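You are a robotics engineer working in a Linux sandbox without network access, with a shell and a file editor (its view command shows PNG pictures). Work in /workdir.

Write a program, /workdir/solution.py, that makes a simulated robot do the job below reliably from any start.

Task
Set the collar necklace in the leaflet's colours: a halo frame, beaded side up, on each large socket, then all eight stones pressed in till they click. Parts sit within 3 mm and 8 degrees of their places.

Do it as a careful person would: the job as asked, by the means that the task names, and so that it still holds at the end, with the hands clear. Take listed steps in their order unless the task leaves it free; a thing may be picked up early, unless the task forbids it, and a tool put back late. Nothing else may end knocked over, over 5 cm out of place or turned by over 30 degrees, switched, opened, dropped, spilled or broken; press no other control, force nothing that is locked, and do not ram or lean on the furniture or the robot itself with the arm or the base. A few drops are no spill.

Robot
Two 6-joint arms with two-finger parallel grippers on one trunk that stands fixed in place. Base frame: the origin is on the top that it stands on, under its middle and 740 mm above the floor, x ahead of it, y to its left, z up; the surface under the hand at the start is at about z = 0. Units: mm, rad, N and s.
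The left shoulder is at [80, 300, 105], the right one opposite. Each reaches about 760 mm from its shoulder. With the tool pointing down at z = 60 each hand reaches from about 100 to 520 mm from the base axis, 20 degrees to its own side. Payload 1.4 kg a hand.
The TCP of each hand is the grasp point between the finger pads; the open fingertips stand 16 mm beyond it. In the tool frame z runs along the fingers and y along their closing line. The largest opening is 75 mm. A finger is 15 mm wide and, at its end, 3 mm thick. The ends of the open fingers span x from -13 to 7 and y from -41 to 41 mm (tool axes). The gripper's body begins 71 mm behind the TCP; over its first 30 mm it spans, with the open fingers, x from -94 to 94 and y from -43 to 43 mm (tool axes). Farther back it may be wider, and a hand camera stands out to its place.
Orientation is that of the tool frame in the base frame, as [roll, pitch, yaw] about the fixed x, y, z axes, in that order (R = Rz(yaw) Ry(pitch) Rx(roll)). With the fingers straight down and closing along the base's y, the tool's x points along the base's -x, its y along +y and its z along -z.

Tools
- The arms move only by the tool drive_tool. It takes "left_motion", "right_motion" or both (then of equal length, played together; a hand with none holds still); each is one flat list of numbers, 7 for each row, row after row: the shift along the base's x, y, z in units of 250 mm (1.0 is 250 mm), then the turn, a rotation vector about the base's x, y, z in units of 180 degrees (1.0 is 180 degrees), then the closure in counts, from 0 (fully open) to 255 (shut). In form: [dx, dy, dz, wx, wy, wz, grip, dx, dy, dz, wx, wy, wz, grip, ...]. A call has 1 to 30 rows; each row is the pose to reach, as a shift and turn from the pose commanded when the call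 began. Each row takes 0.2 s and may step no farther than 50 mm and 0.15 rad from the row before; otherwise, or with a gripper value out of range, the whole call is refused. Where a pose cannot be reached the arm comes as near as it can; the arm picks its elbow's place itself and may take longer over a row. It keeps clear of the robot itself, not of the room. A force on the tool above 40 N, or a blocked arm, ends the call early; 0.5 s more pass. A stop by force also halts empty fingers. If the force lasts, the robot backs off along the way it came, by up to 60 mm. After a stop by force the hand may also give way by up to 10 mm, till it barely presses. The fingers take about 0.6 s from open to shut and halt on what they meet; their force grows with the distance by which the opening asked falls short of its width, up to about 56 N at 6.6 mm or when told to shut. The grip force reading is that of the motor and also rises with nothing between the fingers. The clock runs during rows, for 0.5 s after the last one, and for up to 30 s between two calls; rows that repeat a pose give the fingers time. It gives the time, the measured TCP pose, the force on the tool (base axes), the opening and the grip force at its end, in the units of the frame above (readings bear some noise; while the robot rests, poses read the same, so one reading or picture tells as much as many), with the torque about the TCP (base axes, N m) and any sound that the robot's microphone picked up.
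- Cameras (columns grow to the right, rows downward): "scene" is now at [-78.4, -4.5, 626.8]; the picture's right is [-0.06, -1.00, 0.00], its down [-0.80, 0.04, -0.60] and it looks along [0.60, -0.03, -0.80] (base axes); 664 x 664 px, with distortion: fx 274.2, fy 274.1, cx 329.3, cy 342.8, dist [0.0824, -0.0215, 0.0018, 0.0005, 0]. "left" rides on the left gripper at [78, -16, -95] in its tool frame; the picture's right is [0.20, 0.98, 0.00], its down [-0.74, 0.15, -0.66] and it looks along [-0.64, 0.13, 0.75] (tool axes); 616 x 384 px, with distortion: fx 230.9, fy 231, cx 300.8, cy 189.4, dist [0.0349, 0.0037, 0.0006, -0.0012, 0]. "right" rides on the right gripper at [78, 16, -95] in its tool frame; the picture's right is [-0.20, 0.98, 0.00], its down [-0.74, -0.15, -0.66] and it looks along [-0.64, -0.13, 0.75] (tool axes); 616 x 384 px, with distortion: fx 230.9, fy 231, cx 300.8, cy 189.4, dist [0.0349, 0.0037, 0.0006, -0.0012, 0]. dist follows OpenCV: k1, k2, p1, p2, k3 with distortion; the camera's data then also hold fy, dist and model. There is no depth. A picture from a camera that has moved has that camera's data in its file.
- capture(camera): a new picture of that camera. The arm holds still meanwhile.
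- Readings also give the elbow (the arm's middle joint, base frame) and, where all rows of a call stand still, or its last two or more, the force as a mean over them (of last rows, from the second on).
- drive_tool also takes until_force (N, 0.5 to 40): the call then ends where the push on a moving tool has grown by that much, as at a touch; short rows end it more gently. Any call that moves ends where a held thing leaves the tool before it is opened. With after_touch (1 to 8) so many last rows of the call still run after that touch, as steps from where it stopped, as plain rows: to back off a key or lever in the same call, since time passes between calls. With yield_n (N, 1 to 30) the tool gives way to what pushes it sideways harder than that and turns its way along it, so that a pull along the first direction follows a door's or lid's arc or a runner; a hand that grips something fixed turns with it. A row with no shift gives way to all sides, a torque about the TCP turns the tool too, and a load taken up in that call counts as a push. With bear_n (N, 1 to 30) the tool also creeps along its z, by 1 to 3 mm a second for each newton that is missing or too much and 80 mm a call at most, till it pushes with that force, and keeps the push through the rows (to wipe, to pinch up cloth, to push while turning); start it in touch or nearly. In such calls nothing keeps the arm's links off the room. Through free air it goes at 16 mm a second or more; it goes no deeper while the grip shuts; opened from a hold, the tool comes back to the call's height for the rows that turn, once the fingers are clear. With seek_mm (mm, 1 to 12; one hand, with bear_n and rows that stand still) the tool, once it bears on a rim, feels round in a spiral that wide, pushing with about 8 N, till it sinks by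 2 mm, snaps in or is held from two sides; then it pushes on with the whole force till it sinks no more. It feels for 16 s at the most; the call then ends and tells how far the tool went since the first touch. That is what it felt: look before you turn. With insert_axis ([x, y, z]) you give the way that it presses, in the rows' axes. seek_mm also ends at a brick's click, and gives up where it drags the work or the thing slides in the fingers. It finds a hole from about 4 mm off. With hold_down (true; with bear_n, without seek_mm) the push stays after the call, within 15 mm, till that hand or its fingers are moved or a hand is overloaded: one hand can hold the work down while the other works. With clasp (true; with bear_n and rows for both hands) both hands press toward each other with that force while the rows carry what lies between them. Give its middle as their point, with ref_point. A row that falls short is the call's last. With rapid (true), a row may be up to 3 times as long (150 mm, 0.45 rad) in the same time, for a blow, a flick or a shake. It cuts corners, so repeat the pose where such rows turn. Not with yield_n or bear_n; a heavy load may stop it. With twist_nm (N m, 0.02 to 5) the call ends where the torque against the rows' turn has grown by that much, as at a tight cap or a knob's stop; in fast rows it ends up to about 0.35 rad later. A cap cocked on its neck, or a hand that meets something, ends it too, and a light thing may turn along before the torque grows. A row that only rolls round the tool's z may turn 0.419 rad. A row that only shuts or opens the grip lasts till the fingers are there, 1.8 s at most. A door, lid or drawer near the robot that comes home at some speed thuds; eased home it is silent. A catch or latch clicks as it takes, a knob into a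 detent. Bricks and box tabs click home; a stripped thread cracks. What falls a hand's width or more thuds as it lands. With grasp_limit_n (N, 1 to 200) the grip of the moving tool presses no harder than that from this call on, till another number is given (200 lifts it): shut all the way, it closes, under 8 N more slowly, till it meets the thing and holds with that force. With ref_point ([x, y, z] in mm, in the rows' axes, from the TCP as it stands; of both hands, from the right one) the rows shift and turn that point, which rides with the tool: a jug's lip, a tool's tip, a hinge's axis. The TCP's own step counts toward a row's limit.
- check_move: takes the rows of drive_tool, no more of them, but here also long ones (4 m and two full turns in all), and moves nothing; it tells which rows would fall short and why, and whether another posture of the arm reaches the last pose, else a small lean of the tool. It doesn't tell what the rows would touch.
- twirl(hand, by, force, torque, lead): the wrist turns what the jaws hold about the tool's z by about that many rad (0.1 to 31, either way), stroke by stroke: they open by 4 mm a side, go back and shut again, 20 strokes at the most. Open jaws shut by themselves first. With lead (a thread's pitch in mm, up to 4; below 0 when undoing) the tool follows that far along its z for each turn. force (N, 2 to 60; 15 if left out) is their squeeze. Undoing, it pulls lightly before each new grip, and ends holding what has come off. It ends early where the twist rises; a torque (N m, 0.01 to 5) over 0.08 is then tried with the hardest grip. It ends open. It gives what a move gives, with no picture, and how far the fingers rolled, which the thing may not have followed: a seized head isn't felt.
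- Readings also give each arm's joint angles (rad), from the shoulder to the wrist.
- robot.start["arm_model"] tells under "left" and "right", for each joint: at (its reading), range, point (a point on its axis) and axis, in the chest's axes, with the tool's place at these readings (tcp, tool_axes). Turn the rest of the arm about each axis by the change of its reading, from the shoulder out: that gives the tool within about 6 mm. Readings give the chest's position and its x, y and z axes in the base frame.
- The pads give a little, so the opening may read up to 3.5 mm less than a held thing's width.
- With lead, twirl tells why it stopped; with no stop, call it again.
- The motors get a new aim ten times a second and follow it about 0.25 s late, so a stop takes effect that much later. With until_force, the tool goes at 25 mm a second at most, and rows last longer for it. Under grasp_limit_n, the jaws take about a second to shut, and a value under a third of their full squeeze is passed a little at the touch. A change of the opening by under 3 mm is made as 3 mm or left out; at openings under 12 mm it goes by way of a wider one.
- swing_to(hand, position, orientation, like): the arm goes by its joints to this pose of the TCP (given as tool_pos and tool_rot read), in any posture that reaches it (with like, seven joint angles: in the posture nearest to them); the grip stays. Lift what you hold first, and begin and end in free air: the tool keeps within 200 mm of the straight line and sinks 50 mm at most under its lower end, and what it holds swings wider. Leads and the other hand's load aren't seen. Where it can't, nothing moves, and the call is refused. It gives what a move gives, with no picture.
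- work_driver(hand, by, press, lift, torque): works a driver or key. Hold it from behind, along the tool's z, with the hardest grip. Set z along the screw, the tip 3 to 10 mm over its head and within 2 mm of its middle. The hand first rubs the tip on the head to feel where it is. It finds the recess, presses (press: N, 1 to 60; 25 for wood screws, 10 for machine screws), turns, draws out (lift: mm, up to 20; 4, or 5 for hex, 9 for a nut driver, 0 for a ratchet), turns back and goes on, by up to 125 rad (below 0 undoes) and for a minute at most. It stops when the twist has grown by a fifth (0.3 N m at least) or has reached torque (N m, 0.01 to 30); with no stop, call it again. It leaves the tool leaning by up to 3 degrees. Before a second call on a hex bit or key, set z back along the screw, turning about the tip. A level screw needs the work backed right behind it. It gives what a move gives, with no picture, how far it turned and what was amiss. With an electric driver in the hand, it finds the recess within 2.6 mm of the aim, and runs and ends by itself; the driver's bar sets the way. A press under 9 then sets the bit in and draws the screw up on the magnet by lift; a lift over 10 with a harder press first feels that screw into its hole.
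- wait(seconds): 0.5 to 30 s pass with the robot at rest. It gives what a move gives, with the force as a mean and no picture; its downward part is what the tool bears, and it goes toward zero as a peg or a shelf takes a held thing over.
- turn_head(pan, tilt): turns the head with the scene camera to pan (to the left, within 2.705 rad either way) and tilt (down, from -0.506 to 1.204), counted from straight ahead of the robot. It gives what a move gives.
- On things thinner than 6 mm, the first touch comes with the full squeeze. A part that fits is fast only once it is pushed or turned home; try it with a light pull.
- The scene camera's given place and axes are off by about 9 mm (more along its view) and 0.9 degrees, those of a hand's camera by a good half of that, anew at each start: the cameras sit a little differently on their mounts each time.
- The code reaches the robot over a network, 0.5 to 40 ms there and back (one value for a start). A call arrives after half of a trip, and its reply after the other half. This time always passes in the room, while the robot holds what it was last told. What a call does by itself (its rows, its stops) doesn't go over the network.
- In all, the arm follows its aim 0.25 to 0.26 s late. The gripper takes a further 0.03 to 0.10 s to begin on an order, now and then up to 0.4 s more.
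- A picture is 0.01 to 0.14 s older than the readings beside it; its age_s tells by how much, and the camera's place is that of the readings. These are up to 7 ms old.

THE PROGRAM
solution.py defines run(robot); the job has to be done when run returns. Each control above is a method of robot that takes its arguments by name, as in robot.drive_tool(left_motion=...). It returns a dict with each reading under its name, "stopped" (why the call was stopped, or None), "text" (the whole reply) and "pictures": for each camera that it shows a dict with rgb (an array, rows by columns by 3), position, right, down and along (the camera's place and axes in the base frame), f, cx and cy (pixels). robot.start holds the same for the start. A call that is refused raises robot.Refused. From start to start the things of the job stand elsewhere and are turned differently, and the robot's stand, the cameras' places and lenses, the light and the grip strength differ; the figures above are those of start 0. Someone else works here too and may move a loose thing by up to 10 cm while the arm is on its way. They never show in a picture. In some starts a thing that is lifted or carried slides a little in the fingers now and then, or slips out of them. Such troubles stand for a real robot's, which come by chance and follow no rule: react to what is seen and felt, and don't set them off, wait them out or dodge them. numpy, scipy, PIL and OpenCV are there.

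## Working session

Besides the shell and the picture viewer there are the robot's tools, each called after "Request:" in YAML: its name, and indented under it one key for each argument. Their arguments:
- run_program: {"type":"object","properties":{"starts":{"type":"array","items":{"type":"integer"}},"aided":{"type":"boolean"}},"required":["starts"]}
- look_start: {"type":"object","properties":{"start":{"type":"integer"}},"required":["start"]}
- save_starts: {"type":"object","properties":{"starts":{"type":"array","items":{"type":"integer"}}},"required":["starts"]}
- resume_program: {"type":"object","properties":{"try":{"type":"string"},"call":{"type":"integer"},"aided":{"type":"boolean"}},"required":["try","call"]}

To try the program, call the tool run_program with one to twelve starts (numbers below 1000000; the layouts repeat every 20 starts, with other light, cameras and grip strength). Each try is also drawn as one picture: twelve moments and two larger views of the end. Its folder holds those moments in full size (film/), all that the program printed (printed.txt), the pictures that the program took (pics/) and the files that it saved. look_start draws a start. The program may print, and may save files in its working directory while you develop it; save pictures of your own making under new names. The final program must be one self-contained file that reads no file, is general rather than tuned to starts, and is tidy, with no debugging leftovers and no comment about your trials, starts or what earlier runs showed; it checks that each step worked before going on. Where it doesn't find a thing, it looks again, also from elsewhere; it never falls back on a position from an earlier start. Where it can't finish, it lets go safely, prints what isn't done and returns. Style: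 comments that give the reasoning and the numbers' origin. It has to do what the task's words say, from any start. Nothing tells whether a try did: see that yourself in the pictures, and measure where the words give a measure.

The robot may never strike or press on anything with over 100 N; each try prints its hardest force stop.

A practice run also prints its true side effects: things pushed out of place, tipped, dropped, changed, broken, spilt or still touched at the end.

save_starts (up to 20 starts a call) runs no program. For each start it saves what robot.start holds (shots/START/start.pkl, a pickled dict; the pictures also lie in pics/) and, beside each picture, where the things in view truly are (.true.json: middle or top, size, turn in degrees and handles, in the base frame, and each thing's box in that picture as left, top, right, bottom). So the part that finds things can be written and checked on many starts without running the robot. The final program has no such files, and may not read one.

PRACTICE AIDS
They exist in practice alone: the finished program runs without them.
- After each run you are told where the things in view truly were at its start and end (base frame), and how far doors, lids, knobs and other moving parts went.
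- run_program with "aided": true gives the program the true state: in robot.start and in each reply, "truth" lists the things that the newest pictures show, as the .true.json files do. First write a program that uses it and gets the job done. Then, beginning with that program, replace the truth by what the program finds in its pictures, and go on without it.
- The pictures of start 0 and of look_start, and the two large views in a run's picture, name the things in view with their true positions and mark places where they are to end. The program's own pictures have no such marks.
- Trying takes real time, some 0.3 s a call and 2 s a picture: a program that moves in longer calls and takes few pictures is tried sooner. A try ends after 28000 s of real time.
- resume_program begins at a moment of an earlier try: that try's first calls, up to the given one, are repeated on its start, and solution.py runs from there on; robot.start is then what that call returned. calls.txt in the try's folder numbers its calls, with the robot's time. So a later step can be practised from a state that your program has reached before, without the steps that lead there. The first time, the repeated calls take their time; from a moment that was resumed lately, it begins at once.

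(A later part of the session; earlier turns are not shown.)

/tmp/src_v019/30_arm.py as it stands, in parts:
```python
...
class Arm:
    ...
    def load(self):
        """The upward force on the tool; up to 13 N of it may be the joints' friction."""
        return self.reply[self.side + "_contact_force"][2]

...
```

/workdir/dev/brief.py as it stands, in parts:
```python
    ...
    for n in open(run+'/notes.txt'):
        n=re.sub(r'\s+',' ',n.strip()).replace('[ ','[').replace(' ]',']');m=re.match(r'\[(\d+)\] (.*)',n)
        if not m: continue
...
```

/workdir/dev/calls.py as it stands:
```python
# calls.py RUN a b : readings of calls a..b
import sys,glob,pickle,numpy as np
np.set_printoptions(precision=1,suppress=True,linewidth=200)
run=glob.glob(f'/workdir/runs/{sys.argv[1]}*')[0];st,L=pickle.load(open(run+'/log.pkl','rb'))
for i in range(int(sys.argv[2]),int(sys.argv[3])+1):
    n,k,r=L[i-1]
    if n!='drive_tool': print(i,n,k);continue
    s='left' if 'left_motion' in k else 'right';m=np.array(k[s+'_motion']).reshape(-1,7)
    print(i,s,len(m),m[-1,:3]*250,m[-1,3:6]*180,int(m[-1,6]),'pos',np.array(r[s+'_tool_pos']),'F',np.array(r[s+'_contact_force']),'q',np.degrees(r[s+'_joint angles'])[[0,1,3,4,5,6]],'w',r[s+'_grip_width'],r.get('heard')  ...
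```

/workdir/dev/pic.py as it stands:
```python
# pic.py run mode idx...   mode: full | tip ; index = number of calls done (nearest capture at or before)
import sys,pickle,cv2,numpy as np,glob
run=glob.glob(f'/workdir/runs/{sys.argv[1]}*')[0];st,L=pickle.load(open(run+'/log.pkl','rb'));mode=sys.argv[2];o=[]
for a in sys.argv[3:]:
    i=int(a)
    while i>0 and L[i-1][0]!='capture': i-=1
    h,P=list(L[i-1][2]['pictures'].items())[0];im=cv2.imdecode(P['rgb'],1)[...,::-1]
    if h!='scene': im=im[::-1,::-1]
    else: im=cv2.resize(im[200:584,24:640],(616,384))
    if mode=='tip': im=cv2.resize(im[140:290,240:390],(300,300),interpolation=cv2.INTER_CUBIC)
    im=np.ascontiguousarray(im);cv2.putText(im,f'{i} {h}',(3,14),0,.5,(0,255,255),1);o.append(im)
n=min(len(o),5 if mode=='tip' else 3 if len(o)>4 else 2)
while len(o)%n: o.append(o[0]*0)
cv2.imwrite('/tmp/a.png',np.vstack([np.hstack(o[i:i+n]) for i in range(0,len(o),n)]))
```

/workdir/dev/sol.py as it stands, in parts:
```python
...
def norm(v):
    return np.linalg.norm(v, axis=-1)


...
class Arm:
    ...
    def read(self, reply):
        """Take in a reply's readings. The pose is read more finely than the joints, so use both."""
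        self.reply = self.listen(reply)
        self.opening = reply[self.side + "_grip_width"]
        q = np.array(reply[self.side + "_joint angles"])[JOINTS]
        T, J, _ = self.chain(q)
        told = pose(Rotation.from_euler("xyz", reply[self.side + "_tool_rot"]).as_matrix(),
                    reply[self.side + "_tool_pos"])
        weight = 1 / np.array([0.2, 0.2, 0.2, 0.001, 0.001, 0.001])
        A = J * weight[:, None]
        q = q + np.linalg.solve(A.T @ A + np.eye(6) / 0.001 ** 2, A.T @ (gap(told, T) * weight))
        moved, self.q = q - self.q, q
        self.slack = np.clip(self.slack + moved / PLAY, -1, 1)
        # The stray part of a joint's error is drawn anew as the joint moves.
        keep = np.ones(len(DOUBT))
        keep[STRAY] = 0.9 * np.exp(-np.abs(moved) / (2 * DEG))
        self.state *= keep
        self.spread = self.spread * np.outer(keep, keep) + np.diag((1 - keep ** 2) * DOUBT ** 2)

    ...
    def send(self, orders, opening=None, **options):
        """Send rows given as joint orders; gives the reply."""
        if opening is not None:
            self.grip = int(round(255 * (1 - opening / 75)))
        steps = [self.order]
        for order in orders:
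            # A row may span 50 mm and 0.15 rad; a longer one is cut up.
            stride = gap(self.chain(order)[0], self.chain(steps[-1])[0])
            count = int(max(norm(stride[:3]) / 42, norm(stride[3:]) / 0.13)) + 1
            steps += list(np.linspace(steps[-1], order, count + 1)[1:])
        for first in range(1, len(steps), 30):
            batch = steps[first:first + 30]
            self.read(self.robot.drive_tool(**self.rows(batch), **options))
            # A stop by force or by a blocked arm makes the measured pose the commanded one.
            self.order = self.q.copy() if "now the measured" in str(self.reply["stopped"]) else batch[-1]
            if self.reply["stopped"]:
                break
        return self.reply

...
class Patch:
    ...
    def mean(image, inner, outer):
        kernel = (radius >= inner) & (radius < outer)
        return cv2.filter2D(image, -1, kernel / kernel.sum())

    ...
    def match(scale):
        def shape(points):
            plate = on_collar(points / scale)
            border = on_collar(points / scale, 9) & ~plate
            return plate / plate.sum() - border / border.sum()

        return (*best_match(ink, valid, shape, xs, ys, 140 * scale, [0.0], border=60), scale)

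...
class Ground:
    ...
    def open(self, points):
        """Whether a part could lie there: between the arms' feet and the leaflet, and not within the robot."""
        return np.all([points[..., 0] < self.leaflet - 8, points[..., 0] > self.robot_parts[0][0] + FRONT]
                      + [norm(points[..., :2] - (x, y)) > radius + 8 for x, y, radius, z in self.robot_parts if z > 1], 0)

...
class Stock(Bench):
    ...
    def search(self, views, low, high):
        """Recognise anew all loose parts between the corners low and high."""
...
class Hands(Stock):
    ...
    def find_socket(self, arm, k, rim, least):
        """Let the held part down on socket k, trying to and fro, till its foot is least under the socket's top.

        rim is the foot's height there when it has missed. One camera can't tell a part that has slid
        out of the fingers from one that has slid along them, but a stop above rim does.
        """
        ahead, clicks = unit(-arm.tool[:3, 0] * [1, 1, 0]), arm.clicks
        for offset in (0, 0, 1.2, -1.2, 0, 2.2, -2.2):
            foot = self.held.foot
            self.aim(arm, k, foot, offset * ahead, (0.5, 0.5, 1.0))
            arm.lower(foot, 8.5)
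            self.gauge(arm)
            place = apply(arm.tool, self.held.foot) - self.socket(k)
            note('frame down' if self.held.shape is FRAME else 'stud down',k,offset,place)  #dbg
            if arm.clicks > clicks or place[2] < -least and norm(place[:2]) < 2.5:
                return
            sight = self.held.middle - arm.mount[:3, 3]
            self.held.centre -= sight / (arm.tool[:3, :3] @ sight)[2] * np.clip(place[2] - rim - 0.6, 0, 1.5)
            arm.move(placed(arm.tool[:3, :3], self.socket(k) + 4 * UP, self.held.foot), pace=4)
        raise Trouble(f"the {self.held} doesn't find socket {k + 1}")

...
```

```bash
cd /workdir && python3 dev/pic.py 032_start263 tip 751 761 765 772 783 792 798 811 815 817; python3 - <<'E'
import pickle,numpy as np
np.set_printoptions(precision=1,suppress=True)
st,L=pickle.load(open('/workdir/runs/032_start263/log.pkl','rb'))
print(np.degrees(st['arm_model']['right']['range']).T)
for i in (748,751,761,765,772,783,792,798,811,817):
    r=L[i-1][2]
    for t in r.get('truth') or []:
        if 'pink' in str(t.get('name')) : print(i,{k:v for k,v in t.items() if k!='box'})
E
```

```text
[[-148.  -88.    0.    2.  -88.    2. -118.]
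 [ 173.  118.    0.  175.   88.  178.  118.]]
748 {'name': 'pink snap stone', 'centre': [223.0, -63.0, 17.0], 'size': [20.0, 20.0, 13.0], 'yaw': 8.0, 'tilt': 0, 'foot_top_z': [11.0, 24.0]}
748 {'name': 'pink snap stone', 'centre': [155.0, -215.0, 15.0], 'size': [20.0, 20.0, 13.0], 'yaw': -61.0, 'tilt': 0, 'foot_top_z': [8.0, 21.0]}
751 {'name': 'pink snap stone', 'centre': [223.0, -63.0, 17.0], 'size': [20.0, 20.0, 13.0], 'yaw': 8.0, 'tilt': 0, 'foot_top_z': [11.0, 24.0]}
751 {'name': 'pink snap stone', 'centre': [155.0, -215.0, 15.0], 'size': [20.0, 20.0, 13.0], 'yaw': -60.0, 'tilt': 3, 'foot_top_z': [8.0, 22.0]}
761 {'name': 'pink snap stone', 'centre': [223.0, -63.0, 17.0], 'size': [20.0, 20.0, 13.0], 'yaw': 8.0, 'tilt': 0, 'foot_top_z': [11.0, 24.0]}
761 {'name': 'pink snap stone', 'centre': [224.0, -138.0, 31.0], 'size': [20.0, 20.0, 13.0], 'yaw': -61.0, 'tilt': 2, 'foot_top_z': [24.0, 38.0]}
765 {'name': 'pink snap stone', 'centre': [224.0, -62.0, 17.0], 'size': [20.0, 20.0, 13.0], 'yaw': 8.0, 'tilt': 0, 'foot_top_z': [11.0, 24.0]}
765 {'name': 'pink snap stone', 'centre': [225.0, -137.0, 19.0], 'size': [20.0, 20.0, 13.0], 'yaw': -61.0, 'tilt': 3, 'foot_top_z': [12.0, 26.0]}
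772 {'name': 'pink snap stone', 'centre': [224.0, -62.0, 17.0], 'size': [20.0, 20.0, 13.0], 'yaw': 8.0, 'tilt': 0, 'foot_top_z': [11.0, 24.0]}
772 {'name': 'pink snap stone', 'centre': [225.0, -137.0, 19.0], 'size': [20.0, 20.0, 13.0], 'yaw': -60.0, 'tilt': 3, 'foot_top_z': [12.0, 26.0]}
783 {'name': 'pink snap stone', 'centre': [226.0, -63.0, 17.0], 'size': [20.0, 20.0, 13.0], 'yaw': 8.0, 'tilt': 0, 'foot_top_z': [11.0, 24.0]}
783 {'name': 'pink snap stone', 'centre': [226.0, -138.0, 19.0], 'size': [20.0, 20.0, 13.0], 'yaw': -61.0, 'tilt': 5, 'foot_top_z': [12.0, 27.0]}
792 {'name': 'pink snap stone', 'centre': [226.0, -62.0, 17.0], 'size': [20.0, 20.0, 13.0], 'yaw': 8.0, 'tilt': 0, 'foot_top_z': [11.0, 24.0]}
792 {'name': 'pink snap stone', 'centre': [226.0, -137.0, 20.0], 'size': [20.0, 20.0, 13.0], 'yaw': -61.0, 'tilt': 6, 'foot_top_z': [12.0, 28.0]}
798 {'name': 'pink snap stone', 'centre': [227.0, -62.0, 17.0], 'size': [20.0, 20.0, 13.0], 'yaw': 9.0, 'tilt': 0, 'foot_top_z': [11.0, 24.0]}
798 {'name': 'pink snap stone', 'centre': [228.0, -137.0, 20.0], 'size': [20.0, 20.0, 13.0], 'yaw': -60.0, 'tilt': 7, 'foot_top_z': [12.0, 28.0]}
811 {'name': 'pink snap stone', 'centre': [227.0, -62.0, 17.0], 'size': [20.0, 20.0, 13.0], 'yaw': 9.0, 'tilt': 0, 'foot_top_z': [11.0, 24.0]}
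811 {'name': 'pink snap stone', 'centre': [232.0, -137.0, 21.0], 'size': [20.0, 20.0, 13.0], 'yaw': -60.0, 'tilt': 8, 'foot_top_z': [12.0, 29.0]}
817 {'name': 'pink snap stone', 'centre': [227.0, -62.0, 17.0], 'size': [20.0, 20.0, 13.0], 'yaw': 9.0, 'tilt': 0, 'foot_top_z': [11.0, 24.0]}
817 {'name': 'pink snap stone', 'centre': [219.0, -138.0, 21.0], 'size': [20.0, 20.0, 13.0], 'yaw': -61.0, 'tilt': 13, 'foot_top_z': [12.0, 30.0]}
```

View /tmp/a.png

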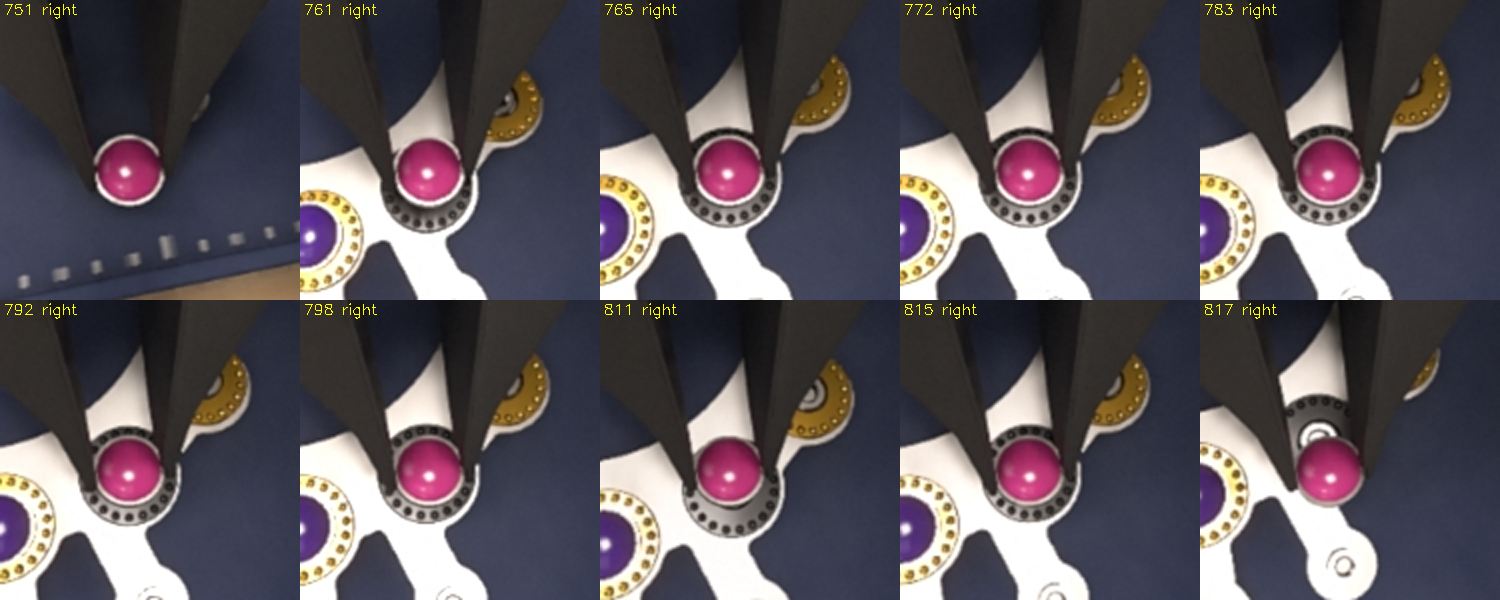

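```bash
cd /workdir && cat > dev/tru.py <<'E'
# tru.py RUN name idx... : true state of things whose name holds `name` at those calls
import sys,glob,pickle
run=glob.glob(f'/workdir/runs/{sys.argv[1]}*')[0];st,L=pickle.load(open(run+'/log.pkl','rb'))
for i in map(int,sys.argv[3:]):
    while i>0 and not L[i-1][2].get('truth'): i-=1
    print(i,*[f"{t['name'].replace(' snap','').replace(' stone','')}{t['centre']}t{t.get('tilt')}z{t.get('foot_top_z')}".replace('.0','').replace(' ','') for t in L[i-1][2]['truth'] if any(w in t['name'] for w in sys.argv[2].split(','))])
E
python3 dev/tru.py 032_start263 purple,collar 543 546 548 554 562 564 565 566 567 568 569 570 571 575; python3 dev/calls.py 032_start263 562 572 | cut -c1-200;  python3 dev/tru.py 032_start262 teal,collar 489 491 492 493 494 495 496 497 498 500 505;  awk -F'[][]' '$2>=450 && $2<=506' runs/032_start262/notes.txt | cut -c1-200 | tail -22; python3 dev/pic.py 032_start263 tip 543 546 554 564 575; cp /tmp/a.png /tmp/b.png;  python3 dev/pic.py 032_start262 tip 470 475 485 491 505; python3 -c "
import cv2,numpy as np;cv2.imwrite('/tmp/a.png',np.vstack([cv2.imread('/tmp/b.png'),cv2.imread('/tmp/a.png')]))"
```

```text
543 purple[278,-106,15]t0z[8,21] collarnecklace[262,-101,11]t0z[8,14]
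546 purple[279,-107,15]t7z[7,23] collarnecklace[262,-101,11]t0z[8,14]
548 purple[278,-108,42]t7z[34,50] collarnecklace[262,-101,11]t0z[8,14]
554 purple[212,-104,32]t7z[24,40] collarnecklace[262,-101,11]t0z[8,14]
562 purple[213,-101,25]t7z[17,33] collarnecklace[262,-101,11]t0z[8,14]
564 purple[212,-104,20]t7z[13,28] collarnecklace[262,-101,11]t0z[8,14]
565 purple[212,-104,20]t7z[13,28] collarnecklace[262,-101,11]t0z[8,14]
566 purple[212,-104,20]t7z[13,28] collarnecklace[262,-101,11]t0z[8,14]
567 purple[212,-104,20]t7z[13,28] collarnecklace[262,-101,11]t0z[8,14]
568 purple[212,-104,20]t7z[13,28] collarnecklace[262,-101,11]t0z[8,14]
569 purple[212,-104,20]t7z[13,28] collarnecklace[262,-101,11]t0z[8,14]
570 purple[212,-104,20]t7z[13,28] collarnecklace[262,-101,11]t0z[8,14]
571 purple[239,-82,15]t23z[4,26] collarnecklace[262,-101,11]t0z[8,14]
575 purple[239,-82,15]t23z[4,26] collarnecklace[262,-101,11]t0z[8,14]
562 capture {'camera': 'right'}
563 right 5 [-2.  -2.3 -9.3] [-1.8  1.5 -0. ] 255 pos [ 215.7 -112.1   33.9] F [-2.2 -1.6  3.6] q [ 49.6  12.3 113.3  59.8  90.1   4.4] w 18.5  
564 capture {'camera': 'right'}
565 right 3 [-4.7 -5.2 -9.9] [-1.4  1.1  0.2] 255 pos [ 215.9 -111.9   33.6] F [-0.9  0.7 11. ] q [ 49.6  12.7 113.1  60.   90.2   4.4] w 18.5  
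566 right 3 [-2.6 -3.4 -6.3] [-1.1  0.8  0. ] 255 pos [ 215.9 -112.2   33.4] F [ 0.1  1.2 17. ] q [ 49.6  12.8 113.   60.   90.2   4.5] w 18.5  
567 right 3 [-1.8 -2.4 -4.1] [-0.7  0.5  0. ] 255 pos [ 215.5 -112.2   33.2] F [ 3.1  3.5 20.3] q [ 49.8  12.8 113.   60.1  90.3   4.4] w 18.5  
568 right 3 [ 9.8 13.  26.2] [ 4.  -3.2  0.2] 255 pos [ 215.5 -112.    34.3] F [0.3 0.1 0.1] q [ 49.7  12.7 112.9  60.2  90.1   4.4] w 18.5  
569 right 2 [-0.1 -0.2  0.1] [-0.  0. -0.] 255 pos [ 215.4 -111.9   34.2] F [2.  1.4 1.4] q [ 49.7  12.6 113.   60.2  90.1   4.4] w 18.5  
570 right 4 [0. 0. 0.] [0. 0. 0.] 255 pos [ 215.6 -112.    34.2] F [2.3 1.4 1.7] q [ 49.7  12.6 113.   60.2  90.1   4.4] w 19.2  
571 right 5 [0. 0. 0.] [0. 0. 0.] 156 pos [ 215.7 -112.2   34.2] F [0.6 1.9 1.6] q [ 49.6  12.6 113.   60.2  90.1   4.4] w 29.4  
572 right 7 [ 0.2  1.6 26.8] [ 1.  -0.5 -0.3] 156 pos [ 214.3 -113.4   55.1] F [ 0.2 -1.5 -2.6] q [ 49.7  10.6 110.4  64.8  90.1   4.3] w 29.4  
489 teal[248,66,23]t5z[15,31] teal[195,-169,15]t0z[8,21] collarnecklace[263,-2,11]t0z[8,14]
491 teal[247,64,20]t5z[12,28] teal[195,-169,15]t0z[8,21] collarnecklace[263,-2,11]t0z[8,14]
492 teal[247,64,20]t5z[12,28] teal[195,-169,15]t0z[8,21] collarnecklace[263,-2,11]t0z[8,14]
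493 teal[247,63,20]t5z[12,28] teal[195,-169,15]t0z[8,21] collarnecklace[263,-2,11]t0z[8,14]
494 teal[247,63,20]t5z[12,28] teal[195,-169,15]t0z[8,21] collarnecklace[263,-2,11]t0z[8,14]
495 teal[247,63,20]t5z[12,28] teal[195,-169,15]t0z[8,21] collarnecklace[263,-2,11]t0z[8,14]
496 teal[247,63,20]t5z[12,28] teal[195,-169,15]t0z[8,21] collarnecklace[263,-2,11]t0z[8,14]
497 teal[247,63,20]t5z[12,28] teal[195,-169,15]t0z[8,21] collarnecklace[263,-2,11]t0z[8,14]
498 teal[280,78,14]t171z[6,23] teal[195,-169,15]t0z[8,21] collarnecklace[263,-2,11]t0z[8,14]
500 teal[280,78,14]t171z[6,23] teal[195,-169,15]t0z[8,21] collarnecklace[263,-2,11]t0z[8,14]
505 teal[280,78,14]t171z[6,23] teal[195,-169,15]t0z[8,21] collarnecklace[263,-2,11]t0z[8,14]
[463] sight [-0.19  0.12  0.01] 0.37 0.66
[466] sight [0.11 0.15 0.01] 0.39 0.66
[469] sight [-0.02 -0.22 -0.02] 0.50 0.66
[469] steer 6 [0.19 0.23 0.49]
[470] soft 19.20
[472] gauge [ 1.4   0.24 12.8 ] [0.37 0.24 0.15] 0.23 w 18.40 free [-0.02 -0.08 -0.03] [ 0.   -1.92  0.  ] 0.25
[474] gauge [ 1.16  0.23 12.78] [-0.24 -0.01 -0.02] 0.26 w 18.40 free [0.58 0.35 0.2 ] [0.   6.02 0.  ] 0.35
[474] travel right [ 3.48 73.1  32.76] depth -21.16 0
[477] frame? [-19.79  67.19  12.7 ] 0.44 0.74 [ 0.35 -1.06]
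[477] travel right [-17.11  67.18  30.76] depth -22.61 0
[480] gauge [ 1.17 -0.05 12.64] [ 0.01 -0.28 -0.13] 0.31 w 18.40 free [ 0.11 -0.07  0.  ] [ 0.   -1.02  0.  ] 0.32
[489] steer 9 [ 0.17 -0.41  0.33]
[491] gauge [ 1.21  0.09 12.72] [0.05 0.15 0.07] 0.39 w 18.40 free [ 0.09 -0.27 -0.04] [ 0.   -1.83  0.  ] 0.40
[491] stud down 0 0 [-0.6  -1.31 -1.77]
[492] press 12 None [-19.24  65.27  11.29] [0.1, 1.3, 14.4] None
[493] press 18 None [-19.45  65.22  10.15] [-1.8, -1.3, 18.7] None
[494] press 22 None [-19.77  65.03   9.68] [-1.5, -0.1, 21.8] None
[497] eased 19.20 6.40
[500] travel right [ -19.73 -339.17  125.  ] depth -2.54 0
[502] travel left [-18.63  66.98  32.3 ] depth -1.62 0
[505] sight [-1.79 -0.42 -0.06] -0.17 0.00
[505] !!  the teal large stone isn't where it was
```

View /tmp/a.png

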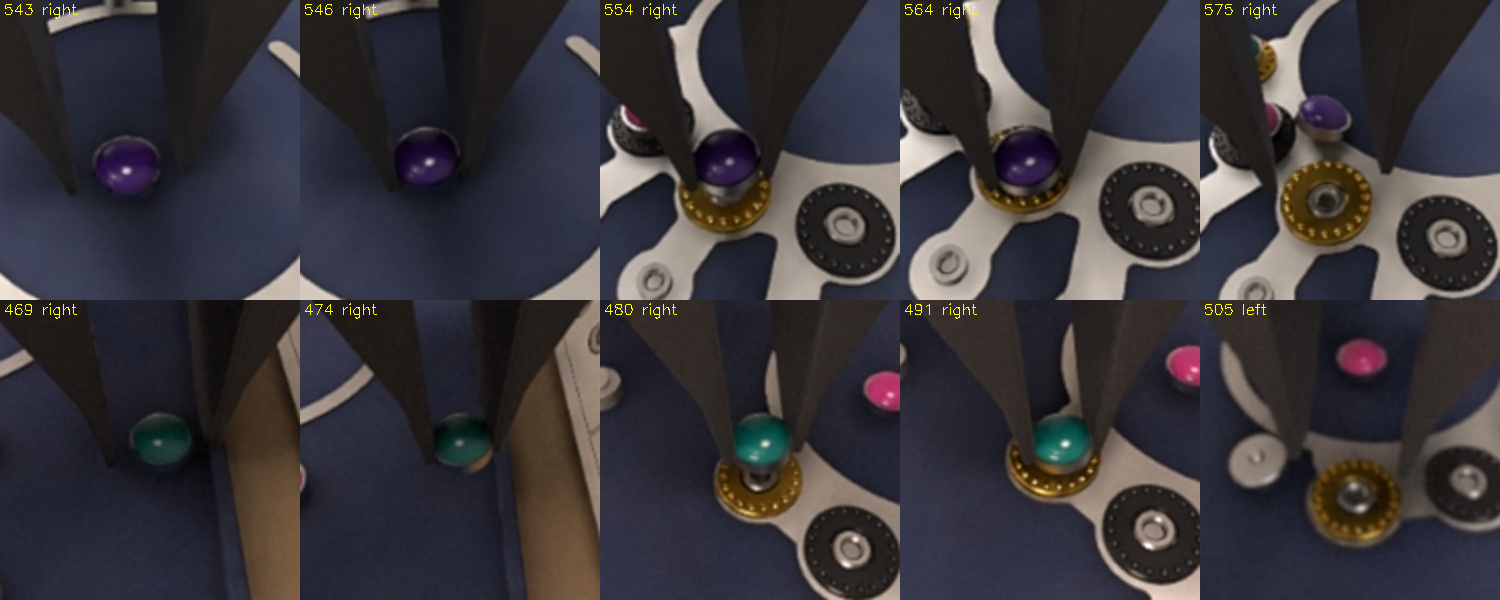

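```bash
cd /workdir && cat > dev/studs.py <<'E'
# studs.py RUNS : every stud-down with the true height and what came of it
import sys,glob,pickle,re,numpy as np
rows=[]
for run in sorted(sum([glob.glob(f'/workdir/runs/{r}*') for r in sys.argv[1:]],[])):
    try: st,L=pickle.load(open(run+'/log.pkl','rb'));ev=pickle.load(open(run+'/ev.pkl','rb'))
    except Exception: continue
    N=[re.match(r'\[(\d+)\] (.*)',re.sub(r'\s+',' ',n.strip()).replace('[ ','[')) for n in open(run+'/notes.txt')];N=[(int(m[1]),m[2]) for m in N if m]
    views={i:k for i,kind,k in ev if kind=='view'}
    for n,(i,t) in enumerate(N):
        if not t.startswith('stud down'): continue
        place=np.array(re.search(r'\[(.*)\]',t)[1].split(),float);v=views[i];h=v['held'];T=v['T']@np.linalg.inv(v['mount'])
        ahead=-T[:3,0]*[1,1,0];ahead/=np.linalg.norm(ahead);side=np.cross([0,0,1],ahead)
        out='retry'
        for j,u in N[n+1:n+7]:
            if u.startswith('press'): out='NOCLICK' if 'snap' not in u else 'click'+u.split()[1]
            else: break
            if 'snap' in u: break
        tr=L[i-1][2].get('truth') or [];side_=v['side']
        k=i
        while L[k-1][0]!='drive_tool': k-=1
        tp=np.array(L[k-1][2][side_+'_tool_pos'])
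        c=[x for x in tr if (h['colour'] or '') in x['name'] and 'snap' in x['name']]
        c=min(c,key=lambda x:np.linalg.norm((x['centre']-tp)[:2])) if c else None
        g=re.match(r'gauge \[(.*?)\] \[.*?\] (\S+)',N[n-1][1])
        rows.append((run[-12:],i,h['shape'][0],place@ahead,place@side,place[2],np.degrees(np.arcsin(T[2,0])),c['centre'][2] if c else -1,c['tilt'] if c else -1,out,float(g[2]),h['centre'][0],h['centre'][2]))
pickle.dump(rows,open('/tmp/studs.pkl','wb'))
E
python3 dev/studs.py 019 022 028 032; python3 - <<'E'
import pickle,numpy as np
from collections import Counter
R=pickle.load(open('/tmp/studs.pkl','rb'));print(len(R),Counter((r[2],r[9],r[7]) for r in R))
for r in R:
    if not r[9].startswith('click'): print('%s %4d %s a%5.1f s%5.1f z%5.1f lean%4.0f Z%3.0f t%2d %s sc%.2f x%.1f z%.1f'%r)
for s in 'lm':
    A=np.array([r[3:9] for r in R if r[9].startswith('click') and r[2]==s]);print(s,len(A),A.mean(0).round(2),A.std(0).round(2),A.min(0).round(1),A.max(0).round(1));print(np.percentile(np.hypot(A[:,0],A[:,1]),[50,75,90,95,100]).round(2),np.percentile(A[:,2],[5,50,75,90,95,100]).round(2))
E
```

```text
309 Counter({('l', 'click18', 18.0): 100, ('m', 'click18', 17.0): 39, ('m', 'click18', 18.0): 33, ('l', 'click18', 19.0): 24, ('l', 'retry', 20.0): 23, ('l', 'NOCLICK', 19.0): 18, ('l', 'retry', 19.0): 10, ('l', 'retry', 18.0): 8, ('m', 'click12', 18.0): 6, ('l', 'click12', 19.0): 5, ('m', 'NOCLICK', 18.0): 5, ('m', 'retry', 18.0): 5, ('m', 'retry', 19.0): 4, ('l', 'click12', 18.0): 4, ('l', 'retry', 22.0): 3, ('l', 'NOCLICK', 20.0): 3, ('l', 'NOCLICK', 18.0): 3, ('m', 'retry', 20.0): 3, ('l', 'click22', 18.0): 3, ('m', 'click12', 17.0): 2, ('m', 'click22', 17.0): 2, ('m', 'NOCLICK', 20.0): 2, ('l', 'retry', 21.0): 2, ('m', 'retry', 17.0): 1, ('m',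 'NOCLICK', 19.0): 1})
019_start212  535 l a  1.9 s -0.4 z  0.9 lean  -2 Z 20 t 2 retry sc0.29 x4.3 z13.5
019_start212  551 l a  1.4 s -0.3 z -0.2 lean  -2 Z 20 t 1 retry sc0.35 x2.8 z14.4
019_start212  569 l a  2.7 s  0.4 z -0.0 lean  -2 Z 20 t 1 retry sc0.31 x2.8 z14.4
019_start212  680 l a -0.0 s -0.2 z -2.9 lean   2 Z 19 t 6 NOCLICK sc0.31 x1.2 z13.5
019_start215  530 l a -0.7 s -0.3 z -1.3 lean   6 Z 19 t 5 retry sc0.37 x1.6 z13.0
019_start215  548 l a -0.5 s -0.2 z -1.4 lean   7 Z 19 t 6 retry sc0.36 x1.6 z13.1
019_start215  670 l a -1.4 s  0.3 z -1.1 lean   1 Z 18 t 2 retry sc0.44 x3.4 z13.4
019_start215  687 l a -1.5 s  0.3 z -1.1 lean   1 Z 18 t 2 retry sc0.48 x3.5 z13.5
019_start215  693 l a  2.4 s  0.3 z  0.9 lean   1 Z 20 t 2 retry sc0.37 x3.5 z13.5
019_start216 1214 m a  0.2 s -0.1 z -2.0 lean   8 Z 18 t 9 NOCLICK sc0.32 x2.0 z13.5
019_start217  473 l a  0.0 s -0.1 z -3.2 lean   1 Z 19 t 6 NOCLICK sc0.32 x0.7 z13.3
019_start217  702 m a -0.9 s -0.4 z -1.2 lean   1 Z 17 t 1 retry sc0.16 x1.5 z12.4
019_start217  795 m a  1.6 s  0.3 z -2.6 lean   8 Z 18 t 9 NOCLICK sc0.11 x-0.8 z13.2
022_start203  479 l a -0.1 s  0.1 z -2.5 lean   4 Z 19 t 8 NOCLICK sc0.32 x1.6 z13.2
022_start203  557 l a  1.7 s -0.5 z  0.4 lean  -0 Z 20 t 1 retry sc0.41 x1.7 z13.1
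022_start203  675 l a -0.4 s  0.0 z -3.3 lean  10 Z 19 t 5 NOCLICK sc0.35 x0.5 z12.3
022_start203  759 l a  0.5 s  0.2 z -1.1 lean   1 Z 22 t12 retry sc0.33 x-0.0 z13.3
022_start203  765 l a  0.7 s  0.3 z -1.0 lean   2 Z 22 t13 retry sc0.33 x-0.1 z13.3
022_start203  772 l a  3.3 s  0.3 z -1.0 lean   3 Z 22 t13 retry sc0.32 x-0.2 z13.3
022_start203  777 l a -2.4 s -0.5 z -2.4 lean   5 Z 20 t14 NOCLICK sc0.13 x-0.1 z13.3
022_start208  545 l a  0.6 s -0.4 z -4.1 lean   1 Z 18 t 1 NOCLICK sc0.26 x-1.1 z12.7
022_start208  618 l a  1.5 s  0.0 z  0.7 lean  -1 Z 20 t 1 retry sc0.32 x1.2 z12.5
022_start209  469 l a -1.8 s  0.2 z -1.2 lean   1 Z 18 t 1 retry sc0.24 x2.5 z13.2
022_start209  474 l a  0.7 s  0.0 z  0.8 lean   2 Z 20 t 2 retry sc0.22 x2.8 z13.2
022_start209  483 l a  1.7 s -0.1 z -0.1 lean   2 Z 20 t 2 retry sc0.22 x2.1 z14.1
022_start209  545 l a  1.0 s -0.3 z -3.6 lean   1 Z 19 t10 NOCLICK sc0.33 x0.7 z13.2
022_start217  508 l a -0.5 s  0.5 z -2.5 lean   1 Z 19 t 6 NOCLICK sc0.30 x-0.4 z12.9
022_start217  648 l a -0.1 s  0.1 z -1.4 lean   0 Z 19 t 9 retry sc0.14 x1.3 z12.9
022_start217  664 l a -0.2 s  0.0 z -1.6 lean   1 Z 19 t 9 retry sc0.14 x1.1 z12.8
022_start217  683 l a -0.2 s  0.1 z -1.2 lean   1 Z 19 t10 retry sc0.16 x1.2 z12.8
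022_start217  692 l a -0.4 s  0.1 z -1.1 lean   2 Z 20 t11 retry sc0.16 x1.2 z12.8
022_start217  702 l a -0.4 s  0.1 z -1.0 lean   3 Z 20 t11 retry sc0.16 x1.1 z12.8
022_start217  710 l a -0.5 s  0.2 z -0.8 lean   3 Z 20 t12 retry sc0.18 x1.1 z12.8
022_start217  718 l a -1.8 s  0.2 z -0.6 lean   4 Z 20 t13 retry sc0.31 x1.1 z12.8
022_start217  958 l a -0.4 s  0.1 z -3.6 lean  12 Z 19 t 3 NOCLICK sc0.35 x1.3 z12.9
022_start218  904 m a  0.6 s  0.1 z  0.8 lean   1 Z 20 t23 retry sc0.10 x1.3 z12.0
022_start218  919 m a  1.5 s -0.0 z -0.2 lean   1 Z 19 t24 retry sc0.10 x1.2 z12.7
022_start218  929 m a  2.0 s -0.1 z -0.2 lean   2 Z 19 t24 retry sc0.10 x1.3 z12.7
022_start218  939 m a -0.4 s -0.1 z -0.1 lean   4 Z 19 t24 retry sc0.10 x1.3 z12.7
028_start240  486 l a -1.5 s  0.1 z -1.4 lean   1 Z 18 t 1 retry sc0.41 x2.1 z12.7
028_start240  492 l a -1.1 s  0.1 z -1.3 lean   1 Z 18 t 2 retry sc0.45 x2.0 z12.7
028_start240  499 l a  2.4 s  0.3 z  0.8 lean   2 Z 20 t 3 retry sc0.38 x2.0 z12.7
028_start240  568 l a  0.1 s  0.2 z -3.6 lean   2 Z 19 t 6 NOCLICK sc0.26 x-0.1 z13.2
028_start240  869 m a  0.3 s -0.2 z -2.1 lean   1 Z 18 t11 NOCLICK sc0.18 x1.3 z13.1
028_start242 1171 m a  0.5 s -0.2 z -1.4 lean   4 Z 18 t 4 retry sc0.12 x1.3 z12.9
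028_start242 1184 m a  0.4 s -0.2 z -1.4 lean   4 Z 18 t 4 retry sc0.11 x1.1 z12.9
028_start242 1198 m a  0.4 s -0.2 z -1.4 lean   5 Z 18 t 5 retry sc0.12 x1.2 z12.9
028_start242 1206 m a  0.3 s -0.1 z -1.3 lean   6 Z 18 t 6 retry sc0.13 x1.1 z12.9
028_start242 1225 m a  0.2 s -0.0 z -1.4 lean   7 Z 18 t 7 retry sc0.12 x1.1 z12.9
028_start242 1235 m a  2.9 s  0.5 z  0.5 lean   8 Z 20 t 7 retry sc0.11 x1.1 z13.0
028_start242 1248 m a  0.1 s -0.2 z -1.6 lean   9 Z 18 t 8 NOCLICK sc0.11 x0.8 z13.4
028_start244  793 l a  0.1 s  0.3 z -3.0 lean  -0 Z 19 t 6 NOCLICK sc0.25 x0.6 z12.7
028_start244  935 l a  2.2 s  0.7 z  1.1 lean  -0 Z 20 t 2 retry sc0.22 x2.7 z12.4
028_start245  456 l a -1.9 s -0.4 z -1.4 lean -10 Z 18 t 3 retry sc0.28 x0.3 z13.1
028_start245  465 l a -1.9 s -0.3 z -1.4 lean  -9 Z 19 t 3 retry sc0.29 x0.9 z13.2
028_start245  473 l a  1.7 s  0.5 z  0.6 lean  -9 Z 20 t 3 retry sc0.30 x0.9 z13.2
028_start245  541 l a  0.0 s -0.0 z -2.3 lean   1 Z 19 t 8 NOCLICK sc0.27 x0.2 z13.8
028_start245  655 l a -1.3 s -0.6 z -1.9 lean   1 Z 19 t 8 NOCLICK sc0.30 x1.1 z13.9
028_start245  887 m a -2.7 s  0.9 z -5.6 lean   1 Z 19 t 1 retry sc0.14 x1.0 z13.9
028_start246  886 m a -0.3 s  0.1 z -3.5 lean   1 Z 20 t 3 NOCLICK sc0.27 x-2.2 z13.1
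028_start247  462 l a  1.6 s  0.5 z  1.1 lean  -1 Z 20 t 0 retry sc0.44 x5.0 z13.5
028_start247  533 l a -0.2 s -0.3 z -2.7 lean   0 Z 19 t 6 NOCLICK sc0.33 x-0.2 z13.7
028_start251  454 l a  0.3 s  0.8 z -4.8 lean   2 Z 18 t 3 NOCLICK sc0.32 x-1.0 z13.0
028_start251  573 l a -0.1 s  0.1 z -3.0 lean   1 Z 19 t 6 NOCLICK sc0.24 x0.4 z12.6
032_start262  491 l a -0.9 s -1.1 z -1.8 lean   1 Z 20 t 5 NOCLICK sc0.39 x1.2 z12.6
032_start262 1608 m a  0.5 s -0.8 z -2.6 lean   1 Z 18 t 9 NOCLICK sc0.24 x0.7 z13.4
032_start263  564 l a -2.2 s -0.8 z -2.8 lean   2 Z 20 t 7 NOCLICK sc0.36 x-1.1 z13.3
032_start263  765 l a -0.8 s -0.1 z -1.3 lean  22 Z 19 t 3 retry sc0.54 x3.8 z12.4
032_start263  772 l a -0.8 s -0.2 z -1.0 lean  23 Z 19 t 3 retry sc0.54 x3.3 z12.4
032_start263  783 l a -0.9 s -0.0 z -0.7 lean  25 Z 19 t 5 retry sc0.54 x3.4 z12.4
032_start263  792 l a -0.9 s -0.1 z -0.5 lean  26 Z 20 t 6 retry sc0.56 x3.3 z12.4
032_start263  798 l a -1.3 s -0.5 z -0.1 lean  27 Z 20 t 7 retry sc0.43 x3.3 z12.4
032_start263  811 l a  3.0 s  0.5 z  0.5 lean  28 Z 21 t 8 retry sc0.46 x3.6 z12.4
032_start263  817 l a-11.6 s -1.3 z  0.8 lean  33 Z 21 t13 retry sc0.38 x3.1 z12.9
032_start268  377 l a -0.0 s -0.1 z -1.4 lean   0 Z 19 t 0 retry sc0.38 x1.1 z13.8
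032_start269  578 l a  1.1 s -0.5 z -5.3 lean   2 Z 19 t 5 NOCLICK sc0.59 x-0.6 z13.4
032_start269  891 m a  1.1 s -0.1 z  0.9 lean   1 Z 20 t 4 retry sc0.18 x2.3 z12.6
032_start272  861 m a  0.4 s  0.4 z -2.4 lean   4 Z 19 t 7 NOCLICK sc0.12 x-0.7 z12.6
032_start273  731 l a -0.1 s  0.2 z -3.0 lean   1 Z 19 t 6 NOCLICK sc0.38 x1.8 z13.2
032_start274  534 l a  0.2 s -0.1 z -3.2 lean   2 Z 19 t 6 NOCLICK sc0.25 x-0.2 z12.8
032_start274  600 l a  0.0 s -0.8 z -3.5 lean   2 Z 19 t 8 NOCLICK sc0.31 x0.7 z12.9
032_start275  498 l a -0.7 s  0.0 z -1.5 lean   1 Z 18 t 2 retry sc0.38 x2.7 z13.0
032_start275  512 l a  2.0 s -0.0 z  0.6 lean   1 Z 20 t 2 retry sc0.35 x2.8 z12.9
032_start276  639 l a -1.1 s  0.5 z -1.2 lean   0 Z 18 t 5 retry sc0.34 x2.6 z13.1
032_start276  646 l a  1.2 s  0.4 z  0.7 lean   0 Z 20 t 5 retry sc0.28 x2.4 z13.2
032_start276  655 l a  2.7 s  0.1 z  0.1 lean   1 Z 20 t 5 retry sc0.30 x2.1 z14.0
032_start276  845 m a -1.5 s  0.4 z -3.1 lean   2 Z 20 t 2 NOCLICK sc0.30 x-1.1 z13.9
032_start278  656 l a  2.0 s  0.2 z -0.5 lean  -0 Z 20 t 0 retry sc0.26 x1.4 z12.5
032_start278  823 l a  0.6 s -0.2 z -4.4 lean   1 Z 19 t 3 NOCLICK sc0.36 x-1.8 z12.7
032_start279  774 l a  0.9 s -0.2 z -5.0 lean   1 Z 18 t 2 NOCLICK sc0.26 x-0.9 z12.9
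032_start279  842 l a  1.8 s  0.2 z -0.9 lean   1 Z 20 t 3 retry sc0.34 x2.6 z13.5
l 136 [-4.200e-01 -1.000e-02 -2.820e+00  7.200e-01  1.821e+01  2.210e+00] [0.39 0.26 0.54 2.88 0.41 1.31] [ -1.5  -0.8  -4.3 -10.3  18.    0. ] [ 0.9  1.  -1.8 11.7 19.   5. ]
[0.5  0.73 0.9  1.16 1.49] [-3.84 -2.77 -2.41 -2.16 -2.05 -1.78]
m 82 [ 0.14  0.07 -2.94  1.82 17.48  1.9 ] [0.51 0.5  0.69 2.68 0.5  1.09] [-2.  -1.2 -6.7 -1.3 17.   0. ] [ 1.3  1.3 -1.6 12.3 18.   5. ]
[0.56 0.82 1.18 1.27 2.15] [-3.87 -2.86 -2.61 -2.24 -1.93 -1.64]
```

```bash
cd /workdir && cat > dev/picks.py <<'E'
# picks.py RUNS : per pick of an upright stone, how the estimate of the held stone compares with the truth
import sys,glob,pickle,re,numpy as np
rows=[]
for run in sorted(sum([glob.glob(f'/workdir/runs/{r}*') for r in sys.argv[1:]],[])):
    try: st,L=pickle.load(open(run+'/log.pkl','rb'));ev=pickle.load(open(run+'/ev.pkl','rb'))
    except Exception: continue
    N=[re.match(r'\[(\d+)\] (.*)',re.sub(r'\s+',' ',n.strip()).replace('[ ','[')) for n in open(run+'/notes.txt')];N=[(int(m[1]),m[2]) for m in N if m]
    views={i:k for i,kind,k in ev if kind=='view'};vi=sorted(views)
    vec=lambda t:[np.array(x.split(),float) for x in re.findall(r'\[(.*?)\]',t)]
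    def last_drive(i):
        while L[i-1][0]!='drive_tool': i-=1
        return L[i-1][2]
    def true(i,colour,side):
        tp=np.array(last_drive(i)[side+'_tool_pos']);c=[x for x in L[i-1][2].get('truth') or [] if colour in x['name'] and 'snap' in x['name']]
        return min(c,key=lambda x:np.linalg.norm((x['centre']-tp)[:2])) if c else None
    for n,(i,t) in enumerate(N):
        if not t.startswith('soft'): continue
        G=[]
        for j,u in N[n+1:]:
            if u.startswith('gauge'): G.append((j,vec(u),float(re.match(r'gauge \[.*?\] \[.*?\] (\S+)',u)[1])))
            if u.startswith(('stud down','frame down','eased','!!','soft')): break
        if len(G)<3: continue
        v=views[G[0][0]];h=v['held'];side=v['side']
        if h['shape']=='frame' or not h['colour']: continue
        T=v['T']@np.linalg.inv(v['mount'])
        if (T[:3,:3]@h['axis'])[2]<.99: continue
        p=[k for k in vi if k<i][-1];T0=views[p]['T']@np.linalg.inv(v['mount'])
        t0=true(p,h['colour'],side)
        if not t0 or t0['tilt']>3: continue
        a,b=last_drive(p),last_drive(G[0][0]);dread=np.array(b[side+'_tool_pos'])-a[side+'_tool_pos']
        ez=[];tl=[]
        for j,g,sc in G[1:]:
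            Tj=views[j]['T']@np.linalg.inv(v['mount']);tr=true(j,h['colour'],side)
            if tr:
                c=Tj[:3,:3]@g[0]+Tj[:3,3];off=(4.2-8.9)/2 if h['shape'][0]=='l' else (2.9-8.75)/2
                ez.append(c[2]+off-(tr['centre'][2]*2+sum(tr['foot_top_z']))/4);tl.append(tr['tilt'])
        t1=true(G[0][0],h['colour'],side)
        if not ez or not t1: continue
        before=G[0][1][0]-G[0][1][1];ahead=-T[:3,0]*[1,1,0];ahead/=np.linalg.norm(ahead)
        rows.append(dict(run=run[-12:],i=i,s=h['shape'][0],x0=before[0],z0=before[2],dx=G[-1][1][0][0]-before[0],dz=G[-1][1][0][2]-before[2],dx1=G[0][1][1][0],ez=np.mean(ez[-2:]),ez1=ez[0],tilt=t1['tilt'],tiltl=tl[-1],
            dra=dread@ahead,drz=dread[2],dTa=(T-T0)[:3,3]@ahead,dTz=(T-T0)[2,3],lean=np.degrees(np.arcsin(T[2,0])),roll=np.degrees(np.arcsin(T[2,1])),up=t1['centre'][2]-t0['centre'][2],mv=(np.array(t1['centre'])-t0['centre'])@ahead,soft=float(t.split()[1]),w=b[side+'_grip_width'],sc=G[-1][2],fr=np.mean([g[3][1] for j,g,sc in G if len(g)>3])))
pickle.dump(rows,open('/tmp/picks.pkl','wb'))
E
python3 dev/picks.py 019 022 028 032; python3 - <<'E'
import pickle,numpy as np
np.set_printoptions(precision=2,suppress=True,linewidth=220)
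R=pickle.load(open('/tmp/picks.pkl','rb'))
K=[k for k in R[0] if k not in('run','i','s')]
for s in 'lm':
    A=np.array([[r[k] for k in K] for r in R if r['s']==s]);print(s,len(A));C=np.corrcoef(A.T)
    for j,k in enumerate(K): print('%6s mean %6.2f sd %5.2f  r(ez) %5.2f r(tilt) %5.2f r(dx) %5.2f'%(k,A[:,j].mean(),A[:,j].std(),C[j,K.index('ez')],C[j,K.index('tilt')],C[j,K.index('dx')]))
E
```

```text
l 173
    x0 mean   1.22 sd  0.61  r(ez)  0.05 r(tilt)  0.12 r(dx) -0.08
    z0 mean  13.11 sd  0.41  r(ez) -0.30 r(tilt)  0.15 r(dx) -0.18
    dx mean  -0.20 sd  0.85  r(ez)  0.74 r(tilt) -0.30 r(dx)  1.00
    dz mean  -0.02 sd  0.14  r(ez)  0.72 r(tilt) -0.31 r(dx)  0.72
   dx1 mean  -0.29 sd  0.89  r(ez)  0.77 r(tilt) -0.35 r(dx)  0.95
    ez mean  -0.58 sd  0.96  r(ez)  1.00 r(tilt) -0.43 r(dx)  0.74
   ez1 mean  -0.48 sd  0.94  r(ez)  0.94 r(tilt) -0.46 r(dx)  0.75
  tilt mean   2.35 sd  2.00  r(ez) -0.43 r(tilt)  1.00 r(dx) -0.30
 tiltl mean   2.52 sd  1.80  r(ez) -0.43 r(tilt)  0.93 r(dx) -0.25
   dra mean  -0.05 sd  0.67  r(ez)  0.27 r(tilt) -0.01 r(dx)  0.63
   drz mean  -0.14 sd  1.00  r(ez)  0.88 r(tilt) -0.16 r(dx)  0.74
   dTa mean  -0.00 sd  0.62  r(ez)  0.25 r(tilt) -0.06 r(dx)  0.66
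   dTz mean  -0.15 sd  1.03  r(ez)  0.90 r(tilt) -0.19 r(dx)  0.75
  lean mean   0.27 sd  3.18  r(ez)  0.04 r(tilt)  0.00 r(dx) -0.01
  roll mean   0.04 sd  0.26  r(ez)  0.15 r(tilt) -0.18 r(dx)  0.09
    up mean   0.08 sd  0.28  r(ez)  0.12 r(tilt)  0.22 r(dx)  0.04
    mv mean  -0.03 sd  0.48  r(ez)  0.04 r(tilt) -0.00 r(dx)  0.17
  soft mean  19.14 sd  0.12  r(ez) -0.17 r(tilt)  0.19 r(dx) -0.12
     w mean  18.43 sd  0.09  r(ez) -0.09 r(tilt)  0.22 r(dx) -0.06
    sc mean   0.34 sd  0.09  r(ez) -0.04 r(tilt) -0.16 r(dx)  0.11
    fr mean   1.01 sd  2.50  r(ez)  0.20 r(tilt) -0.03 r(dx)  0.20
m 93
    x0 mean   1.32 sd  0.59  r(ez)  0.10 r(tilt)  0.13 r(dx) -0.03
    z0 mean  13.13 sd  0.35  r(ez) -0.24 r(tilt) -0.01 r(dx) -0.14
    dx mean  -0.47 sd  0.89  r(ez)  0.46 r(tilt) -0.01 r(dx)  1.00
    dz mean  -0.11 sd  0.21  r(ez) -0.01 r(tilt) -0.47 r(dx)  0.26
   dx1 mean  -0.32 sd  0.83  r(ez)  0.46 r(tilt) -0.06 r(dx)  0.91
    ez mean  -0.58 sd  0.90  r(ez)  1.00 r(tilt)  0.14 r(dx)  0.46
   ez1 mean  -0.46 sd  0.87  r(ez)  0.88 r(tilt)  0.01 r(dx)  0.48
  tilt mean   1.99 sd  2.99  r(ez)  0.14 r(tilt)  1.00 r(dx) -0.01
 tiltl mean   2.56 sd  2.89  r(ez)  0.14 r(tilt)  0.89 r(dx) -0.05
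   dra mean  -0.05 sd  0.54  r(ez)  0.38 r(tilt)  0.06 r(dx)  0.45
   drz mean  -0.15 sd  0.96  r(ez)  0.74 r(tilt)  0.09 r(dx)  0.46
   dTa mean  -0.02 sd  0.52  r(ez)  0.40 r(tilt)  0.05 r(dx)  0.50
   dTz mean  -0.15 sd  1.00  r(ez)  0.74 r(tilt)  0.09 r(dx)  0.45
  lean mean   0.73 sd  2.49  r(ez) -0.05 r(tilt) -0.10 r(dx)  0.05
  roll mean   0.04 sd  0.34  r(ez) -0.00 r(tilt) -0.13 r(dx)  0.09
    up mean   0.25 sd  0.58  r(ez) -0.09 r(tilt)  0.16 r(dx) -0.16
    mv mean   0.01 sd  0.36  r(ez) -0.03 r(tilt)  0.05 r(dx) -0.07
  soft mean  12.43 sd  0.16  r(ez)  0.02 r(tilt)  0.59 r(dx) -0.05
     w mean  11.64 sd  0.12  r(ez) -0.13 r(tilt)  0.03 r(dx) -0.18
    sc mean   0.19 sd  0.06  r(ez) -0.07 r(tilt) -0.11 r(dx)  0.16
    fr mean   1.83 sd  3.31  r(ez)  0.07 r(tilt) -0.03 r(dx)  0.03
```

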